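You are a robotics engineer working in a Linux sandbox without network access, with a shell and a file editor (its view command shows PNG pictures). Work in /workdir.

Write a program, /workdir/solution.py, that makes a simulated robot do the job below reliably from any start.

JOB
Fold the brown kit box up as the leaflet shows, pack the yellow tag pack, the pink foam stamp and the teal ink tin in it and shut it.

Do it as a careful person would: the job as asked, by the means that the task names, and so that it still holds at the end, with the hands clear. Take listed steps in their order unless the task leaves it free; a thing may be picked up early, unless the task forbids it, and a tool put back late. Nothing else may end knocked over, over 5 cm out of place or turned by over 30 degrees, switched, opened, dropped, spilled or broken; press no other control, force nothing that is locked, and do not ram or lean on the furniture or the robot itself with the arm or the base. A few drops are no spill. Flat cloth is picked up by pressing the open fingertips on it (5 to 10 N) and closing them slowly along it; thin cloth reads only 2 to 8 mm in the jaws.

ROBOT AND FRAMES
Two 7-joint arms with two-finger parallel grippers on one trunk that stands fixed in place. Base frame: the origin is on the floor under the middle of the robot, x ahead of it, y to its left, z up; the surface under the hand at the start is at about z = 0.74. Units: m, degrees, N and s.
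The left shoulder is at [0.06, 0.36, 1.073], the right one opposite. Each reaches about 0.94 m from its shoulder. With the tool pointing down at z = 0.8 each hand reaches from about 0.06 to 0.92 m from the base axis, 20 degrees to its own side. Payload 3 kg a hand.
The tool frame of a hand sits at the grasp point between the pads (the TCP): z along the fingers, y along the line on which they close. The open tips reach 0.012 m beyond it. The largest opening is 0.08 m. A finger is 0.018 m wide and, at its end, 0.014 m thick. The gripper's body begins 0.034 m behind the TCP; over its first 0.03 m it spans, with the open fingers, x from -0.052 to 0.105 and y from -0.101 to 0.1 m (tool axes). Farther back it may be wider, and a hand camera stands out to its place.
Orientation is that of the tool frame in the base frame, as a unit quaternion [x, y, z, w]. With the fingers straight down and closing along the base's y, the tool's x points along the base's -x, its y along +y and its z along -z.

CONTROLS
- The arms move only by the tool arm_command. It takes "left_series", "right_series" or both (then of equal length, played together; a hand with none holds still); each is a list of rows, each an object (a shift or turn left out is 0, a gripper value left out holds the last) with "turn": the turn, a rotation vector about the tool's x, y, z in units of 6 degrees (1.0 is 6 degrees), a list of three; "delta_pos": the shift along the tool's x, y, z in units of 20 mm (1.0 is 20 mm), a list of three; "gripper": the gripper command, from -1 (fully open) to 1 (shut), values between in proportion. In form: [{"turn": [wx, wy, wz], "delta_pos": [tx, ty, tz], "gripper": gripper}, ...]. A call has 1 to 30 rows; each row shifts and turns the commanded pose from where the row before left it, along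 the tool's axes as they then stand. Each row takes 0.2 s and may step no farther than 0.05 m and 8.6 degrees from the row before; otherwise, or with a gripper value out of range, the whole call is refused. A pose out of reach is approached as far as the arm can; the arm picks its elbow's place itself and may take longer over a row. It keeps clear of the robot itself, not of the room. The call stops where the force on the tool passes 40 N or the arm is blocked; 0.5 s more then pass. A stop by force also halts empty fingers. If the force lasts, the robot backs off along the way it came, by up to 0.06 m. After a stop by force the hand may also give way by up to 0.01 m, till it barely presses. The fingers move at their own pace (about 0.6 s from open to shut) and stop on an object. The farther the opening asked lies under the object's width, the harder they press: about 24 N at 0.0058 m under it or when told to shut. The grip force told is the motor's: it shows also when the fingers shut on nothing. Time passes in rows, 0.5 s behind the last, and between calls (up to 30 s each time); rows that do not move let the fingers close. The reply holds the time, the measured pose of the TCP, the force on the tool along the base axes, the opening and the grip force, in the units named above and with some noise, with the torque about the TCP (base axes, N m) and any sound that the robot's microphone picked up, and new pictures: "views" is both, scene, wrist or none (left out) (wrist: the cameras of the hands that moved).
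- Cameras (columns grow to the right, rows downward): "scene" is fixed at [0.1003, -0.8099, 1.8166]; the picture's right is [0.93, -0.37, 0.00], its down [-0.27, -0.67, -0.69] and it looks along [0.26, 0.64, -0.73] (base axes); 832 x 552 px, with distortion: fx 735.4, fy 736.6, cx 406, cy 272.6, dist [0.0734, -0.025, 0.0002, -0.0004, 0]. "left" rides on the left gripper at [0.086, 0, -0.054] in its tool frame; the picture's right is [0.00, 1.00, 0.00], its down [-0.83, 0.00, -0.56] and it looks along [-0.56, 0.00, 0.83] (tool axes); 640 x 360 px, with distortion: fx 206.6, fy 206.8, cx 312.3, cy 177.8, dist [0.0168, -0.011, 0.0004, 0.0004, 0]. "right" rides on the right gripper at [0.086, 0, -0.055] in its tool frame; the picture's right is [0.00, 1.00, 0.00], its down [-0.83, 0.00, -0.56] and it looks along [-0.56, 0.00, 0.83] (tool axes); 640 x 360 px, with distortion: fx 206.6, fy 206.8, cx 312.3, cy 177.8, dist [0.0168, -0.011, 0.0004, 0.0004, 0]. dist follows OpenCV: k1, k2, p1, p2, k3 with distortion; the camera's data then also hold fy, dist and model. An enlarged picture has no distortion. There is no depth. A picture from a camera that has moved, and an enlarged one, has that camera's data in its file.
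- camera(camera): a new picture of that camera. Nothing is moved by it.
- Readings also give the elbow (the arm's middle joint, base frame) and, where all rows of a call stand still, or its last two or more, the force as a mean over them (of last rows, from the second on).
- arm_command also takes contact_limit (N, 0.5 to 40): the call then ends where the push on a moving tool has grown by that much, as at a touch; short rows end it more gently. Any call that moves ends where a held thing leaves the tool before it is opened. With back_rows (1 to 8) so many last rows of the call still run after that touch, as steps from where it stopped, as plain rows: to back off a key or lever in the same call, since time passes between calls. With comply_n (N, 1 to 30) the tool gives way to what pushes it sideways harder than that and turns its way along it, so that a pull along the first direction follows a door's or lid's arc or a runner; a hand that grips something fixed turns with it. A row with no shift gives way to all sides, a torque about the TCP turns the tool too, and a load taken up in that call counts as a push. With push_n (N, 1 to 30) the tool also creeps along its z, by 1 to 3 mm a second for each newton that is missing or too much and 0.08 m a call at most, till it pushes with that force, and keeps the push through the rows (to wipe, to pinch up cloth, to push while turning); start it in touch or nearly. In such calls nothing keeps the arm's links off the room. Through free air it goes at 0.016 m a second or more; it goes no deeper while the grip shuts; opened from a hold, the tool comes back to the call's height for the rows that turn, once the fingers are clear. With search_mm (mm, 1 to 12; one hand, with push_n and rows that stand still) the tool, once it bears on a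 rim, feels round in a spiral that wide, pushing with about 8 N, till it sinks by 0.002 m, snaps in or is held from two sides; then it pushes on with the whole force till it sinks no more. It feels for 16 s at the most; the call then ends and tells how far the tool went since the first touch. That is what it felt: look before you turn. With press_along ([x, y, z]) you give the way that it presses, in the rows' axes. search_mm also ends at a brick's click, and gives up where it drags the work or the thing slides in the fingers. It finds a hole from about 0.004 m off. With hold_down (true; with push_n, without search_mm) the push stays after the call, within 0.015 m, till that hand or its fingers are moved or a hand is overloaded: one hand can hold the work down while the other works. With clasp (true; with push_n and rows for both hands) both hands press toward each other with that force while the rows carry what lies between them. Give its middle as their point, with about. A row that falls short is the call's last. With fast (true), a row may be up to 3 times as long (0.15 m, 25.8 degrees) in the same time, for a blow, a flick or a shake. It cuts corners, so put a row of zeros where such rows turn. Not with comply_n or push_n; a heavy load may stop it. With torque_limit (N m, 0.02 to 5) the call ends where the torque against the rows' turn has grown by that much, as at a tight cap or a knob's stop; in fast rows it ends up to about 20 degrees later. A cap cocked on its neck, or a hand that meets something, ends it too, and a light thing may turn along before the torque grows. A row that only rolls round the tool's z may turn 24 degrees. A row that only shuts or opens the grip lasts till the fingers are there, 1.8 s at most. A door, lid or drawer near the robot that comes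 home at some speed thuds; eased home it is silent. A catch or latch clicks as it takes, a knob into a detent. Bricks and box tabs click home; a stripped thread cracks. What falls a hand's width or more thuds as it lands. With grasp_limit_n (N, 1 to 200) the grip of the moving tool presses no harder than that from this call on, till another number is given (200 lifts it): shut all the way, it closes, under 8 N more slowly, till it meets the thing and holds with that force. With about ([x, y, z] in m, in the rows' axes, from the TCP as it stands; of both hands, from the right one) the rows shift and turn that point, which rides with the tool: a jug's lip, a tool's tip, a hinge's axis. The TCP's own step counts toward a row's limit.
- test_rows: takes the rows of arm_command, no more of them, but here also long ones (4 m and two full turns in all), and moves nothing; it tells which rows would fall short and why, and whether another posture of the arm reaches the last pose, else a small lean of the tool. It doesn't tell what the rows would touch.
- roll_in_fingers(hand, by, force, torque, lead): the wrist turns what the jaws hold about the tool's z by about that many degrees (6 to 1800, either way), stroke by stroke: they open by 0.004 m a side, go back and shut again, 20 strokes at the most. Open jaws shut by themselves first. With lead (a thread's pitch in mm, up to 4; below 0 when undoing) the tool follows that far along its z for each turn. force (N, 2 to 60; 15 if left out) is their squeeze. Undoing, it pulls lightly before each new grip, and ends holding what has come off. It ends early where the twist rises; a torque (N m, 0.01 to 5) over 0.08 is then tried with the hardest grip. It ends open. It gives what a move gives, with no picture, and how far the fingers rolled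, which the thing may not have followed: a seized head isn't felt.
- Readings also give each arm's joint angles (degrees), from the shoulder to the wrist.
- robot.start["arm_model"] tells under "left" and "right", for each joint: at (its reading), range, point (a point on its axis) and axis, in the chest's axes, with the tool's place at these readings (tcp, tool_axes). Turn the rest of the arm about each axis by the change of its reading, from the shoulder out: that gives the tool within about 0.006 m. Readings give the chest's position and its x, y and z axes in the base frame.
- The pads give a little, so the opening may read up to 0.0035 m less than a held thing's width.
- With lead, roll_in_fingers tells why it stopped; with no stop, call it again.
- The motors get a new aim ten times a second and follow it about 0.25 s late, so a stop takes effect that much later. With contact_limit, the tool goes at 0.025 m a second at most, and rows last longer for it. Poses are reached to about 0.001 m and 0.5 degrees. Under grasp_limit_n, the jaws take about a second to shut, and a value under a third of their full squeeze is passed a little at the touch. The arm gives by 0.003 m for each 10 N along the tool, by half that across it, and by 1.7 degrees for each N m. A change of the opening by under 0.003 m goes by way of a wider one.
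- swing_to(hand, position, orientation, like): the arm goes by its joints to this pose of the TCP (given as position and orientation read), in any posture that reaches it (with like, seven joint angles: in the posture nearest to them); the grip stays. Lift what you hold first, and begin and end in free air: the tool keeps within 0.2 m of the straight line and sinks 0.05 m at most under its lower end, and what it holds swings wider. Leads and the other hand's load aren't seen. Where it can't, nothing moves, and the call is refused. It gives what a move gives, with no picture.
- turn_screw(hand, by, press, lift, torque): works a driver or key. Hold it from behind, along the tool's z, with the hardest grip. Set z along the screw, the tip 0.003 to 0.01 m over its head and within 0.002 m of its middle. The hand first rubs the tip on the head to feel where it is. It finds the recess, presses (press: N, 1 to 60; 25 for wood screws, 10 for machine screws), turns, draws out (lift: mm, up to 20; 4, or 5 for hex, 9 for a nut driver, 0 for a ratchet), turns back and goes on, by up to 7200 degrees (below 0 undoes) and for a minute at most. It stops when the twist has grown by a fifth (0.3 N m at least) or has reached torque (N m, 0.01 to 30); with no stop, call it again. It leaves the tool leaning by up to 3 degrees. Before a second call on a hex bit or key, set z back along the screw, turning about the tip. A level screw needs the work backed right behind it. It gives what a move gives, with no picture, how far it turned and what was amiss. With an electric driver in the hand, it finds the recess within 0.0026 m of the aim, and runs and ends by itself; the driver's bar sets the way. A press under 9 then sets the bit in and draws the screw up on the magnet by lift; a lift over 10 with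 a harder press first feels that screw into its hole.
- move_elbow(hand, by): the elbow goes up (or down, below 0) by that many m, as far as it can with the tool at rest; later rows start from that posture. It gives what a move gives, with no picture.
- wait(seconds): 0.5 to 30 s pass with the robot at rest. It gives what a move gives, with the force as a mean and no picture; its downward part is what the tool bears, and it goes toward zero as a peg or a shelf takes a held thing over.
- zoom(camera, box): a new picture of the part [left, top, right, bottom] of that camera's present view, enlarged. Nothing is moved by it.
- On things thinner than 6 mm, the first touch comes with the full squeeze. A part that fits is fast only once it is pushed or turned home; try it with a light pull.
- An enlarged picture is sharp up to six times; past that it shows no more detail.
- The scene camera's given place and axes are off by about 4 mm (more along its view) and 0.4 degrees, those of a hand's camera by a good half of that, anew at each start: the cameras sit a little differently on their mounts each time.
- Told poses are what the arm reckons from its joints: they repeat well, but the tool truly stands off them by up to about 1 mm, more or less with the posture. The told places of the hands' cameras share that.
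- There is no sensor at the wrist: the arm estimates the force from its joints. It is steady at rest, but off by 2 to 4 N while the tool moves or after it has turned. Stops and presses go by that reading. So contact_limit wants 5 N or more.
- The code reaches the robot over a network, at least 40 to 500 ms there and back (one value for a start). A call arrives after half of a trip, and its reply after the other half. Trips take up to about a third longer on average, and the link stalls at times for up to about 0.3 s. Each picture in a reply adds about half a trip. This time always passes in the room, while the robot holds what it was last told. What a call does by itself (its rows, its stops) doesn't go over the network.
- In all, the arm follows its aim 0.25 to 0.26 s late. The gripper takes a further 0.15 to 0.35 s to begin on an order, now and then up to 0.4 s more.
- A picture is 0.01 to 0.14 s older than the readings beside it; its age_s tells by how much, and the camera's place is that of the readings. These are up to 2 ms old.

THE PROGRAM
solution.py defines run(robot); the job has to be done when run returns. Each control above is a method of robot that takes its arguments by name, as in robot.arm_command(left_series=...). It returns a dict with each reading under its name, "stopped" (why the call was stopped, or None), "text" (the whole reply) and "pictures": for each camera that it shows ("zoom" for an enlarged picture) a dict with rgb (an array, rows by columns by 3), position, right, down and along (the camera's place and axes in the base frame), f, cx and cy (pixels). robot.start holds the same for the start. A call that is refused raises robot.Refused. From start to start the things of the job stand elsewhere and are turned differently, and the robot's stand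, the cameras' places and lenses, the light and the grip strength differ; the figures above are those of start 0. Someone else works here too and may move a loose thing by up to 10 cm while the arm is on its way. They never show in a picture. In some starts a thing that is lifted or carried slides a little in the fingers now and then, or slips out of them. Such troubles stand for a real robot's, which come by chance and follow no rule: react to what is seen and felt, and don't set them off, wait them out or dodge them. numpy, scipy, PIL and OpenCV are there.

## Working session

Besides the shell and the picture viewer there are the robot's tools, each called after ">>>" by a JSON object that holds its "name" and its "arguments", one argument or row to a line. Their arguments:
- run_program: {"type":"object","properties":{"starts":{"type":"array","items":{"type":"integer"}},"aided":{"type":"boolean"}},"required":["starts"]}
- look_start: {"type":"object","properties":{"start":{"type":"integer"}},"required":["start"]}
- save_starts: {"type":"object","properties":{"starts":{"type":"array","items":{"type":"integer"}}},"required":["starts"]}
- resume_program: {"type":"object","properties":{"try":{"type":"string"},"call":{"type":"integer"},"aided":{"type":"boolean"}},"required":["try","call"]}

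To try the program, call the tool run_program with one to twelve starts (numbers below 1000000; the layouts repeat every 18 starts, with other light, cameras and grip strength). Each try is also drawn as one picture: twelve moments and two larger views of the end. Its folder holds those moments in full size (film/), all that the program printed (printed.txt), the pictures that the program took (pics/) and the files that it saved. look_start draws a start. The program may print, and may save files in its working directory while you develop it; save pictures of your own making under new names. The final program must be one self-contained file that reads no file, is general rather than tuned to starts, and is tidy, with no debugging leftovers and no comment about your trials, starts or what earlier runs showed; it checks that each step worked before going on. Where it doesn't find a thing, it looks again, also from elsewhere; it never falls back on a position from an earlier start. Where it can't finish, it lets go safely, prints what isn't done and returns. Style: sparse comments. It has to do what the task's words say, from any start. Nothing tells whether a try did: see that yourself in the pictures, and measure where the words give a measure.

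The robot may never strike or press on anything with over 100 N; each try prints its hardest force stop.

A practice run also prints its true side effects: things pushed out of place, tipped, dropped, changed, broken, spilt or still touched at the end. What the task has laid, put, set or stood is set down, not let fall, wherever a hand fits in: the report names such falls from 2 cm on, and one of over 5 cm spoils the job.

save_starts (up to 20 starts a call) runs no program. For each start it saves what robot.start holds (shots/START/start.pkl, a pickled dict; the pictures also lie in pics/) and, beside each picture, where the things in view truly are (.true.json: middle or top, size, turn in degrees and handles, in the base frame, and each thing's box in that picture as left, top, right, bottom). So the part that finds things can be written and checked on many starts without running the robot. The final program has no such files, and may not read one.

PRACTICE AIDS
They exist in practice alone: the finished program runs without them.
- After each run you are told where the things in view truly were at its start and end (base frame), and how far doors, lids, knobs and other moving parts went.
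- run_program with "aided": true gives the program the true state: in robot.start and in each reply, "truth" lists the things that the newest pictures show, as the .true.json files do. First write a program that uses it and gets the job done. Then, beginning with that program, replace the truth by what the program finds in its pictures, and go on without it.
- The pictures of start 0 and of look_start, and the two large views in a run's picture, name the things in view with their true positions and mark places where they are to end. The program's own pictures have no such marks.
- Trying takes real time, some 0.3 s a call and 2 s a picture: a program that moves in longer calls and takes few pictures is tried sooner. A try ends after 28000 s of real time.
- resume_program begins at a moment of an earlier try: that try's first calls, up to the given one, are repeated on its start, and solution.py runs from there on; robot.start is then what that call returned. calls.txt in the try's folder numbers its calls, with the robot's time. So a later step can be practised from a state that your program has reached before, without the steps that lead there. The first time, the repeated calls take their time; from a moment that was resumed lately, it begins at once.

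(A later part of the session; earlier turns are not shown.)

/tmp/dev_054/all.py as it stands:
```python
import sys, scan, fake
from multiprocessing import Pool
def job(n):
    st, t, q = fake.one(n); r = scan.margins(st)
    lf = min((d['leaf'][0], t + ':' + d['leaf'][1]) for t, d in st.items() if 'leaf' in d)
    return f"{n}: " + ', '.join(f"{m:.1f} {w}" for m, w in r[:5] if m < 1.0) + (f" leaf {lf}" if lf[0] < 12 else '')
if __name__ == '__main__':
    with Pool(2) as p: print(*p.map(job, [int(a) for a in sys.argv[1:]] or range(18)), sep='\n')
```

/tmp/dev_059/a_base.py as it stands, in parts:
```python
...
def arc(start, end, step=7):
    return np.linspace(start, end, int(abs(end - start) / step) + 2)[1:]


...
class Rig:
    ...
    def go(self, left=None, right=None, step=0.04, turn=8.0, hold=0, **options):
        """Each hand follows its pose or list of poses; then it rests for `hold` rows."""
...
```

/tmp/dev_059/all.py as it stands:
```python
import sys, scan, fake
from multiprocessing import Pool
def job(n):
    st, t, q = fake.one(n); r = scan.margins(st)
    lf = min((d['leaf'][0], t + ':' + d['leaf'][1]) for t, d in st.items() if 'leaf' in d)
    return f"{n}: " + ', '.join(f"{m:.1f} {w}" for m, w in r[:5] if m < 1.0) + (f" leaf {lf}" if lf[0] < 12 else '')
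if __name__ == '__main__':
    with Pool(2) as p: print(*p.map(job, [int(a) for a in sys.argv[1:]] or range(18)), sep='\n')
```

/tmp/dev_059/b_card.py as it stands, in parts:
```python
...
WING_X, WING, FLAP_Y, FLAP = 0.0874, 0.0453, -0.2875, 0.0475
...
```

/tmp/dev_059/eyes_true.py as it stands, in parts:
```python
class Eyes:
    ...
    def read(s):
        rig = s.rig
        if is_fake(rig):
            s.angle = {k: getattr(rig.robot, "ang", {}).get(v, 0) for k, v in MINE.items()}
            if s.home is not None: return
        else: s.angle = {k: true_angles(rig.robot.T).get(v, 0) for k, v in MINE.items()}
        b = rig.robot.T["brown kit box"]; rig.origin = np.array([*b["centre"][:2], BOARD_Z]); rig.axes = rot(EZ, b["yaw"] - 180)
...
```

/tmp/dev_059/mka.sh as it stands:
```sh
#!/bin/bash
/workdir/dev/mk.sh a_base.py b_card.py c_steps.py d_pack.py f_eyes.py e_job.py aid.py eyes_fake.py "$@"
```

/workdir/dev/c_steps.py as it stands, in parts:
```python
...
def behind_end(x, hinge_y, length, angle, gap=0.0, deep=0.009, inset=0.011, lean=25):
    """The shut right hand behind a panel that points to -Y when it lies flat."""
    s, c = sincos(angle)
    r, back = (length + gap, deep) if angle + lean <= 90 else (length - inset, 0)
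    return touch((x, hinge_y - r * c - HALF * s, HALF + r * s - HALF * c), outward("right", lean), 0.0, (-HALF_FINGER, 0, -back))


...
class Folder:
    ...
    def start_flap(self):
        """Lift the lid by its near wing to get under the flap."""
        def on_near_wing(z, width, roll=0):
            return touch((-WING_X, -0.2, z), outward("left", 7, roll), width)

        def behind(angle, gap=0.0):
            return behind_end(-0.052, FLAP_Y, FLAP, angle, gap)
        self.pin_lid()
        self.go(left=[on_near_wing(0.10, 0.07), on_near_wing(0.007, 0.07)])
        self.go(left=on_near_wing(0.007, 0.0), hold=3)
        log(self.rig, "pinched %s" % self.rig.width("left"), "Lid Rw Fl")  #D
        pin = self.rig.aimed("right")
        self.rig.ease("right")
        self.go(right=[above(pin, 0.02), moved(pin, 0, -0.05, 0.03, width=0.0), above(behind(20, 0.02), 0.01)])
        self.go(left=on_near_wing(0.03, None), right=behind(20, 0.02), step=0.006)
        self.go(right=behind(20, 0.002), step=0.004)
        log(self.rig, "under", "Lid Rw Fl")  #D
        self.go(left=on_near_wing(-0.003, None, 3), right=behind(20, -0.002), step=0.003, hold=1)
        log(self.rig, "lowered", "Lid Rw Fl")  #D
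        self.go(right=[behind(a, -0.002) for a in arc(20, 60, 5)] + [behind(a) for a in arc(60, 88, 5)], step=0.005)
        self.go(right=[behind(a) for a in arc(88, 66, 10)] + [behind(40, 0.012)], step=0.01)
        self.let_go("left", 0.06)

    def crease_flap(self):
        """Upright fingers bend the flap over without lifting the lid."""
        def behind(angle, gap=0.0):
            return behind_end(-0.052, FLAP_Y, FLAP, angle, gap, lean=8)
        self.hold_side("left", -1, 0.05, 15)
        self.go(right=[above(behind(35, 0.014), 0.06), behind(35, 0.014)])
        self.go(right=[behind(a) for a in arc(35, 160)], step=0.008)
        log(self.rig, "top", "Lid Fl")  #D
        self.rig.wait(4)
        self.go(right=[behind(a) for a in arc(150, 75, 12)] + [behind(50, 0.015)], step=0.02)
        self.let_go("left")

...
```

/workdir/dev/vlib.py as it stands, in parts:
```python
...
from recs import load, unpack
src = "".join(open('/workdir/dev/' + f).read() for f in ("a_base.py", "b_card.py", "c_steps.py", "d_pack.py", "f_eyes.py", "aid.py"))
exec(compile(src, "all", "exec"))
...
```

```bash
cd /workdir/dev; python3 - <<'E'
import re
s=open('c_steps.py').read()
s=s.replace('''        """Upright fingers bend the flap over without lifting the lid."""
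        def behind(angle, gap=0.0):
            return behind_end(-0.052, FLAP_Y, FLAP, angle, gap, lean=8)''','''        """Upright fingers that slide down the flap bend it over without lifting the lid."""
        def behind(angle, gap=0.0):
            return behind_end(-0.052, FLAP_Y, FLAP, angle, gap, np.interp(angle, (42, 85), (0.006, 0.014)), 0.014, lean=0)''')
open('c_steps.py','w').write(s)
E
grep -h -E "under|lowered|pinched|== flap" ../runs/05[6-9]*/log.txt | grep -E "Fl|== flap" | sed -E 's/ sw.*//' | cut -c1-170 | head -90
```

```text
179 pinched 0.0025 l[-86,-201,8]F[5,-5,0] r[52,-288,10]F[-3,-2,28] Lid=-1 Rw=89 Fl=1 d[0,-1,2] 0
182 under l[-86,-200,30]F[3,-3,-1] r[-53,-340,5]F[-1,-1,1] Lid=-1 Rw=82 Fl=1 d[-1,-1,14] 0
183 lowered l[-85,-200,7]F[-3,7,20] r[-52,-338,4]F[0,-8,0] Lid=0 Rw=93 Fl=14 d[1,-1,2] 0
192 == flap sup0.80 err-1.6,1.6,-0.0  t=354 Lbe=94 Rbe=90 Lw=53 Rw=54 Fl=42 d[2,-1,1] 0
207 == flap crease sup0.73 err-1.6,1.2,-0.2  t=380 Lbe=94 Rbe=90 Lw=53 Rw=54 Fl=93 d[2,-1,1] 0
170 pinched 0.0027 l[-87,-201,6]F[-1,-1,4] r[52,-288,10]F[2,-3,27] Lid=-0 Rw=89 Fl=1 d[1,0,2] -0
174 under l[-87,-201,29]F[-4,-2,2] r[-52,-340,6]F[1,-1,1] Lid=-1 Rw=82 Fl=1 d[-1,0,14] -0
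175 lowered l[-86,-201,6]F[-7,9,24] r[-52,-338,4]F[3,-5,-1] Lid=0 Rw=93 Fl=14 d[1,0,2] -0
184 == flap sup0.73 err-1.7,1.8,0.2 Fl:42~36 t=367 Lbe=92 Rbe=92 Lw=52 Rw=55 Fl=42 d[2,-1,1] -0
199 == flap crease sup0.68 err-1.1,1.6,0.0 Fl:93~100 t=395 Lbe=92 Rbe=92 Lw=52 Rw=55 Fl=93 d[1,-1,2] -0
168 pinched 0.0025 l[-88,-201,7]F[-1,-3,1] r[52,-288,10]F[2,-1,28] Lid=-0 Rw=90 Fl=1 d[0,1,1] -0
172 under l[-87,-201,30]F[-1,-1,0] r[-52,-339,6]F[0,0,2] Lid=-0 Rw=82 Fl=1 d[-2,2,13] 1
173 lowered l[-87,-201,7]F[-8,10,22] r[-52,-337,4]F[3,-5,0] Lid=0 Rw=93 Fl=12 d[-1,2,2] 1
182 == flap sup0.73 err0.2,0.6,0.2  t=332 Lbe=92 Rbe=91 Lw=51 Rw=56 Fl=41 d[0,0,1] -0
197 == flap crease sup0.69 err1.0,0.4,0.1 Fl:91~97 t=359 Lbe=92 Rbe=91 Lw=51 Rw=56 Fl=91 d[-1,0,2] 0
194 pinched 0.0025 l[-86,-201,8]F[6,-6,-2] r[52,-288,10]F[0,-3,27] Lid=-1 Rw=89 Fl=1 d[0,-1,2] -0
198 under l[-87,-200,30]F[3,-5,-1] r[-53,-339,5]F[0,-1,1] Lid=-1 Rw=82 Fl=1 d[-2,0,13] -0
199 lowered l[-87,-201,7]F[-2,3,20] r[-52,-338,4]F[2,-8,-1] Lid=0 Rw=92 Fl=13 d[-1,-1,2] -0
209 == flap sup0.80 err-1.7,1.5,-0.0 Fl:42~37 t=395 Lbe=93 Rbe=90 Lw=52 Rw=56 Fl=42 d[2,-2,1] 0
224 == flap crease sup0.72 err-1.5,1.5,-0.2  t=421 Lbe=93 Rbe=90 Lw=52 Rw=56 Fl=95 d[1,-1,2] 0
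175 pinched 0.0027 l[-87,-200,7]F[-3,-1,2] r[51,-289,10]F[1,0,25] Lid=-0 Rw=89 Fl=1 d[1,-1,2] 0
179 under l[-87,-200,30]F[-3,1,2] r[-53,-340,7]F[-1,1,-1] Lid=-1 Rw=82 Fl=1 d[0,-1,14] 0
180 lowered l[-86,-201,7]F[-5,5,20] r[-53,-337,5]F[0,1,0] Lid=0 Rw=93 Fl=0 d[0,-2,2] 0
193 == flap sup0.69 err-1.3,1.4,0.1  t=374 Lbe=93 Rbe=90 Lw=53 Rw=55 d[1,-2,1] -1
198 pinched 0.0027 l[-87,-200,7]F[-3,0,2] r[52,-288,10]F[2,1,27] Lid=-0 Rw=90 Fl=1 d[0,-1,2] -1
202 under l[-86,-200,29]F[-3,1,2] r[-53,-339,6]F[-1,0,-1] Lid=-1 Rw=82 Fl=1 d[-1,-1,13] 0
203 lowered l[-85,-200,7]F[-6,8,24] r[-52,-338,4]F[2,-6,-3] Lid=0 Rw=93 Fl=13 d[0,0,2] 0
212 == flap sup0.75 err-1.5,1.8,-0.0  t=410 Lbe=93 Rbe=90 Lw=53 Rw=55 Fl=42 d[2,-1,1] 0
224 == flap crease sup0.76 err-0.6,2.2,-0.1 Fl:42~97 t=429 Lbe=93 Rbe=90 Bw=3 Lw=53 Rw=54 Fl=42 d[1,-2,2] 0
208 pinched 0.0026 l[-86,-200,8]F[6,0,-2] r[53,-288,11]F[-3,0,21] Lid=-1 Rw=89 Fl=1 d[-1,0,2] 0
212 under l[-88,-200,31]F[2,1,-1] r[-52,-339,5]F[1,0,1] Lid=-1 Rw=82 Fl=1 d[-3,1,14] 0
213 lowered l[-87,-201,7]F[-2,12,20] r[-52,-339,4]F[3,-5,-2] Lid=0 Rw=93 Fl=15 d[-2,0,2] 0
222 == flap sup0.77 err-0.7,1.2,-0.1  t=397 Lbe=91 Rbe=93 Lw=51 Rw=54 Fl=42 d[1,-1,1] 0
239 == flap crease sup0.73 err-0.6,1.1,-0.1  t=421 Lbe=91 Rbe=93 Lw=51 Rw=53 Fl=42 d[0,-1,1] -0
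266 == flap crease sup0.74 err-0.6,0.6,-0.2 Fl:92~100 t=462 Lbe=90 Rbe=93 Lw=51 Rw=53 Fl=92 d[0,-1,1] -0
188 pinched 0.0026 l[-88,-201,8]F[1,-1,-4] r[53,-288,10]F[2,-2,24] Lid=-0 Rw=90 Fl=1 d[-1,0,1] -0
192 under l[-87,-200,30]F[1,-3,-4] r[-52,-339,5]F[1,-1,1] Lid=-0 Rw=82 Fl=1 d[-2,1,13] -0
193 lowered l[-86,-201,8]F[-3,9,18] r[-52,-338,3]F[0,-9,-1] Lid=0 Rw=93 Fl=15 d[0,0,2] -0
202 == flap sup0.75 err0.6,0.4,-0.1  t=380 Lbe=92 Rbe=92 Lw=53 Rw=57 Fl=42 d[0,0,1] 0
218 == flap crease sup0.70 err0.9,0.6,-0.1  t=408 Lbe=92 Rbe=92 Lw=53 Rw=57 Fl=92 d[0,-1,1] 0
171 pinched 0.0025 l[-89,-200,8]F[-3,-2,2] r[53,-288,10]F[3,-2,28] Lid=-0 Rw=90 Fl=1 d[0,1,1] -0
175 under l[-87,-200,30]F[0,-2,1] r[-52,-339,5]F[0,-1,2] Lid=-0 Rw=82 Fl=1 d[-1,2,13] 1
176 lowered l[-86,-200,8]F[-4,5,22] r[-52,-337,4]F[1,-4,0] Lid=0 Rw=93 Fl=13 d[0,2,2] 1
185 == flap sup0.75 err0.2,0.6,0.2  t=336 Lbe=92 Rbe=92 Lw=52 Rw=56 Fl=41 d[-1,-1,1] 0
200 == flap crease sup0.70 err0.8,0.4,0.1  t=361 Lbe=92 Rbe=91 Lw=52 Rw=55 Fl=92 d[-1,0,1] 0
186 pinched 0.0025 l[-86,-201,7]F[4,-3,-3] r[52,-288,11]F[0,-2,28] Lid=-0 Rw=89 Fl=1 d[0,0,2] 0
190 under l[-87,-200,30]F[1,-2,-2] r[-53,-339,5]F[0,0,0] Lid=-1 Rw=82 Fl=1 d[-2,1,14] 0
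191 lowered l[-86,-201,7]F[-2,6,17] r[-52,-338,4]F[1,-6,-1] Lid=0 Rw=93 Fl=14 d[-1,0,2] 0
200 == flap sup0.79 err-1.6,1.9,-0.1  t=366 Lbe=93 Rbe=90 Lw=53 Rw=55 Fl=42 d[2,-2,1] 0
215 == flap crease sup0.73 err-1.3,1.6,-0.1 Fl:94~100 t=393 Lbe=93 Rbe=90 Lw=53 Rw=55 Fl=94 d[1,-1,2] 0
188 pinched 0.0029 l[-87,-200,6]F[2,1,0] r[53,-289,10]F[-1,0,23] Lid=-0 Rw=89 Fl=1 d[1,-1,2] 0
192 under l[-88,-200,30]F[-1,1,-1] r[-52,-339,5]F[0,-1,1] Lid=-0 Rw=82 Fl=1 d[0,0,14] 0
193 lowered l[-87,-200,6]F[-5,9,19] r[-52,-338,4]F[1,-6,-2] Lid=0 Rw=93 Fl=13 d[1,0,2] 0
202 == flap sup0.80 err-0.3,1.1,-0.1  t=413 Lbe=91 Rbe=92 Lw=51 Rw=55 Fl=42 d[1,-1,1] -0
217 == flap crease sup0.72 err-0.8,1.4,0.0 Fl:92~101 t=442 Lbe=91 Rbe=92 Lw=51 Rw=55 Fl=92 d[0,-1,1] -0
211 pinched 0.0026 l[-88,-200,7]F[1,2,-3] r[51,-287,10]F[3,-4,28] Lid=-0 Rw=90 Fl=1 d[-1,0,1] -0
215 under l[-87,-200,30]F[-1,3,-4] r[-52,-339,6]F[-1,-2,0] Lid=-0 Rw=82 Fl=1 d[-2,0,13] 1
216 lowered l[-87,-201,7]F[-5,12,19] r[-51,-338,4]F[2,-6,-1] Lid=0 Rw=93 Fl=13 d[-2,0,2] 1
225 == flap sup0.77 err-1.2,1.5,-0.0  t=487 Lbe=92 Rbe=91 Lw=52 Rw=55 Fl=43 d[2,-1,1] 1
240 == flap crease sup0.71 err-1.5,1.0,0.1 Fl:93~100 t=519 Lbe=92 Rbe=91 Lw=52 Rw=55 Fl=93 d[2,-1,2] -0
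182 pinched 0.0027 l[-87,-200,7]F[4,-1,-2] r[52,-288,11]F[-1,-1,24] Lid=-0 Rw=89 Fl=1 d[-2,-1,2] 0
186 under l[-88,-201,30]F[2,1,-1] r[-51,-340,5]F[0,0,2] Lid=-1 Rw=82 Fl=1 d[-3,-1,13] 0
187 lowered l[-87,-200,7]F[-3,8,21] r[-52,-338,4]F[2,-5,-2] Lid=0 Rw=93 Fl=15 d[-2,-1,2] 0
196 == flap sup0.79 err-0.7,1.3,-0.1  t=364 Lbe=93 Rbe=90 Lw=52 Rw=57 Fl=42 d[1,-2,1] -0
211 == flap crease sup0.74 err-1.0,1.3,-0.0  t=391 Lbe=93 Rbe=90 Lw=52 Rw=57 Fl=92 d[0,-1,2] 0
180 pinched 0.0026 l[-89,-200,7]F[-3,3,-3] r[51,-288,10]F[2,-3,28] Lid=-0 Rw=90 Fl=1 d[-2,2,1] 0
184 under l[-87,-200,29]F[0,3,-3] r[-52,-340,5]F[0,0,1] Lid=-0 Rw=82 Fl=1 d[-2,3,13] 0
185 lowered l[-86,-202,7]F[-4,6,16] r[-53,-337,5]F[1,0,1] Lid=0 Rw=93 Fl=0 d[-1,1,2] 0
198 == flap sup0.71 err1.5,-0.7,-0.1  t=386 Lbe=92 Rbe=92 Lw=51 Rw=60 d[-1,1,1] 0
203 pinched 0.0026 l[-89,-200,7]F[-5,4,-2] r[52,-288,11]F[3,-4,26] Lid=-0 Rw=90 Fl=0 d[-1,3,2] 0
207 under l[-87,-200,30]F[0,3,-2] r[-52,-339,4]F[0,1,1] Lid=-0 Rw=82 Fl=0 d[-2,3,13] 0
208 lowered l[-86,-201,7]F[-2,9,16] r[-52,-336,4]F[0,0,3] Lid=0 Rw=93 Fl=0 d[-1,3,2] 1
221 == flap sup0.69 err1.5,-0.1,-0.1  t=429 Lbe=92 Rbe=92 Lw=51 Rw=60 d[-1,0,1] 0
226 pinched 0.0026 l[-88,-200,7]F[-2,2,-3] r[53,-288,11]F[2,-3,26] Lid=-0 Rw=90 Fl=0 d[-1,1,1] 0
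230 under l[-87,-201,30]F[1,2,-3] r[-52,-339,5]F[1,-1,-1] Lid=-0 Rw=82 Fl=0 d[-1,1,14] 0
231 lowered l[-86,-200,7]F[-4,12,18] r[-52,-338,4]F[1,-4,-3] Lid=0 Rw=93 Fl=11 d[0,2,2] 0
240 == flap sup0.71 err1.6,-0.0,-0.1  t=465 Lbe=92 Rbe=92 Lw=51 Rw=60 Fl=41 d[-1,0,2] 0
255 == flap crease sup0.71 err1.4,0.5,-0.1  t=493 Lbe=92 Rbe=92 Lw=51 Rw=60 Fl=92 d[-2,0,2] -0
212 pinched 0.0026 l[-87,-201,7]F[2,-2,-3] r[53,-288,11]F[1,0,25] Lid=-0 Rw=90 Fl=1 d[-1,2,2] 0
216 under l[-86,-201,30]F[2,-2,-3] r[-52,-339,5]F[0,-1,1] Lid=-0 Rw=82 Fl=1 d[-1,2,13] 0
217 lowered l[-86,-201,7]F[-5,8,20] r[-51,-338,4]F[2,-5,0] Lid=0 Rw=94 Fl=13 d[-1,2,2] 0
226 == flap sup0.77 err0.0,-0.3,-0.1  t=386 Lbe=93 Rbe=91 Lw=53 Rw=54 Fl=41 d[0,0,1] -0
240 == flap crease sup0.69 err0.4,-0.5,-0.1 Fl:92~98 t=411 Lbe=93 Rbe=91 Lw=53 Rw=54 Fl=92 d[0,1,2] 0
176 pinched 0.0027 l[-87,-200,7]F[1,-1,2] r[52,-288,10]F[1,-3,29] Lid=-0 Rw=89 Fl=1 d[-1,-2,2] -0
180 under l[-87,-200,29]F[1,-1,3] r[-52,-340,5]F[-3,0,-1] Lid=-0 Rw=82 Fl=1 d[-2,-2,13] -0
181 lowered l[-86,-201,7]F[-6,9,25] r[-52,-338,4]F[-1,-5,-2] Lid=0 Rw=93 Fl=15 d[-1,-2,2] 1
190 == flap sup0.73 err-1.2,3.1,-0.0  t=363 Lbe=93 Rbe=91 Lw=53 Rw=55 Fl=43 d[2,-3,1] -0
205 == flap crease sup0.68 err-0.9,3.1,-0.1 Fl:92~98 t=392 Lbe=93 Rbe=91 Lw=53 Rw=55 Fl=92 d[1,-3,1] 0
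187 pinched 0.0028 l[-87,-201,7]F[0,-5,-2] r[53,-287,10]F[1,-1,24] Lid=-0 Rw=90 Fl=1 d[0,1,1] 0
191 under l[-87,-201,30]F[0,-4,-5] r[-52,-339,5]F[-1,-1,1] Lid=-0 Rw=82 Fl=1 d[0,1,13] 0
```

```bash
cd /workdir/dev; python3 - <<'E'
s=open('c_steps.py').read()
s=s.replace('''right=behind(20, -0.002), step=0.003, hold=1)''','''right=behind(20, -0.005), step=0.003, hold=1)''')
s=s.replace('''self.go(right=[behind(a, -0.002) for a in arc(20, 60, 5)] + [behind(a) for a in arc(60, 88, 5)], step=0.005)''','''self.go(right=[behind(a, np.interp(a, (20, 45, 65), (-0.005, -0.002, 0))) for a in arc(20, 88, 5)], step=0.005)''')
open('c_steps.py','w').write(s)
E
./mka.sh; OMP_NUM_THREADS=1 timeout 550 python3 all.py 0 1 4 8 11 14 16 17 2>&1 | tail -20
```

```text
0: 0.2 backwa:arm, 0.4 pack:wall, 0.7 backea:rq4 leaf (7, 'back ears:rbody')
1:  leaf (9, 'shove:rblock')
4:  leaf (8, 'front ears:lbody')
8:  leaf (9, 'shove:rblock')
11:  leaf (9, 'shove:rblock')
14: 0.7 pack:wall leaf (9, 'shove:rblock')
16:  leaf (9, 'shove:rblock')
17: 0.8 start:wall leaf (5, 'back ears:rbody')
```

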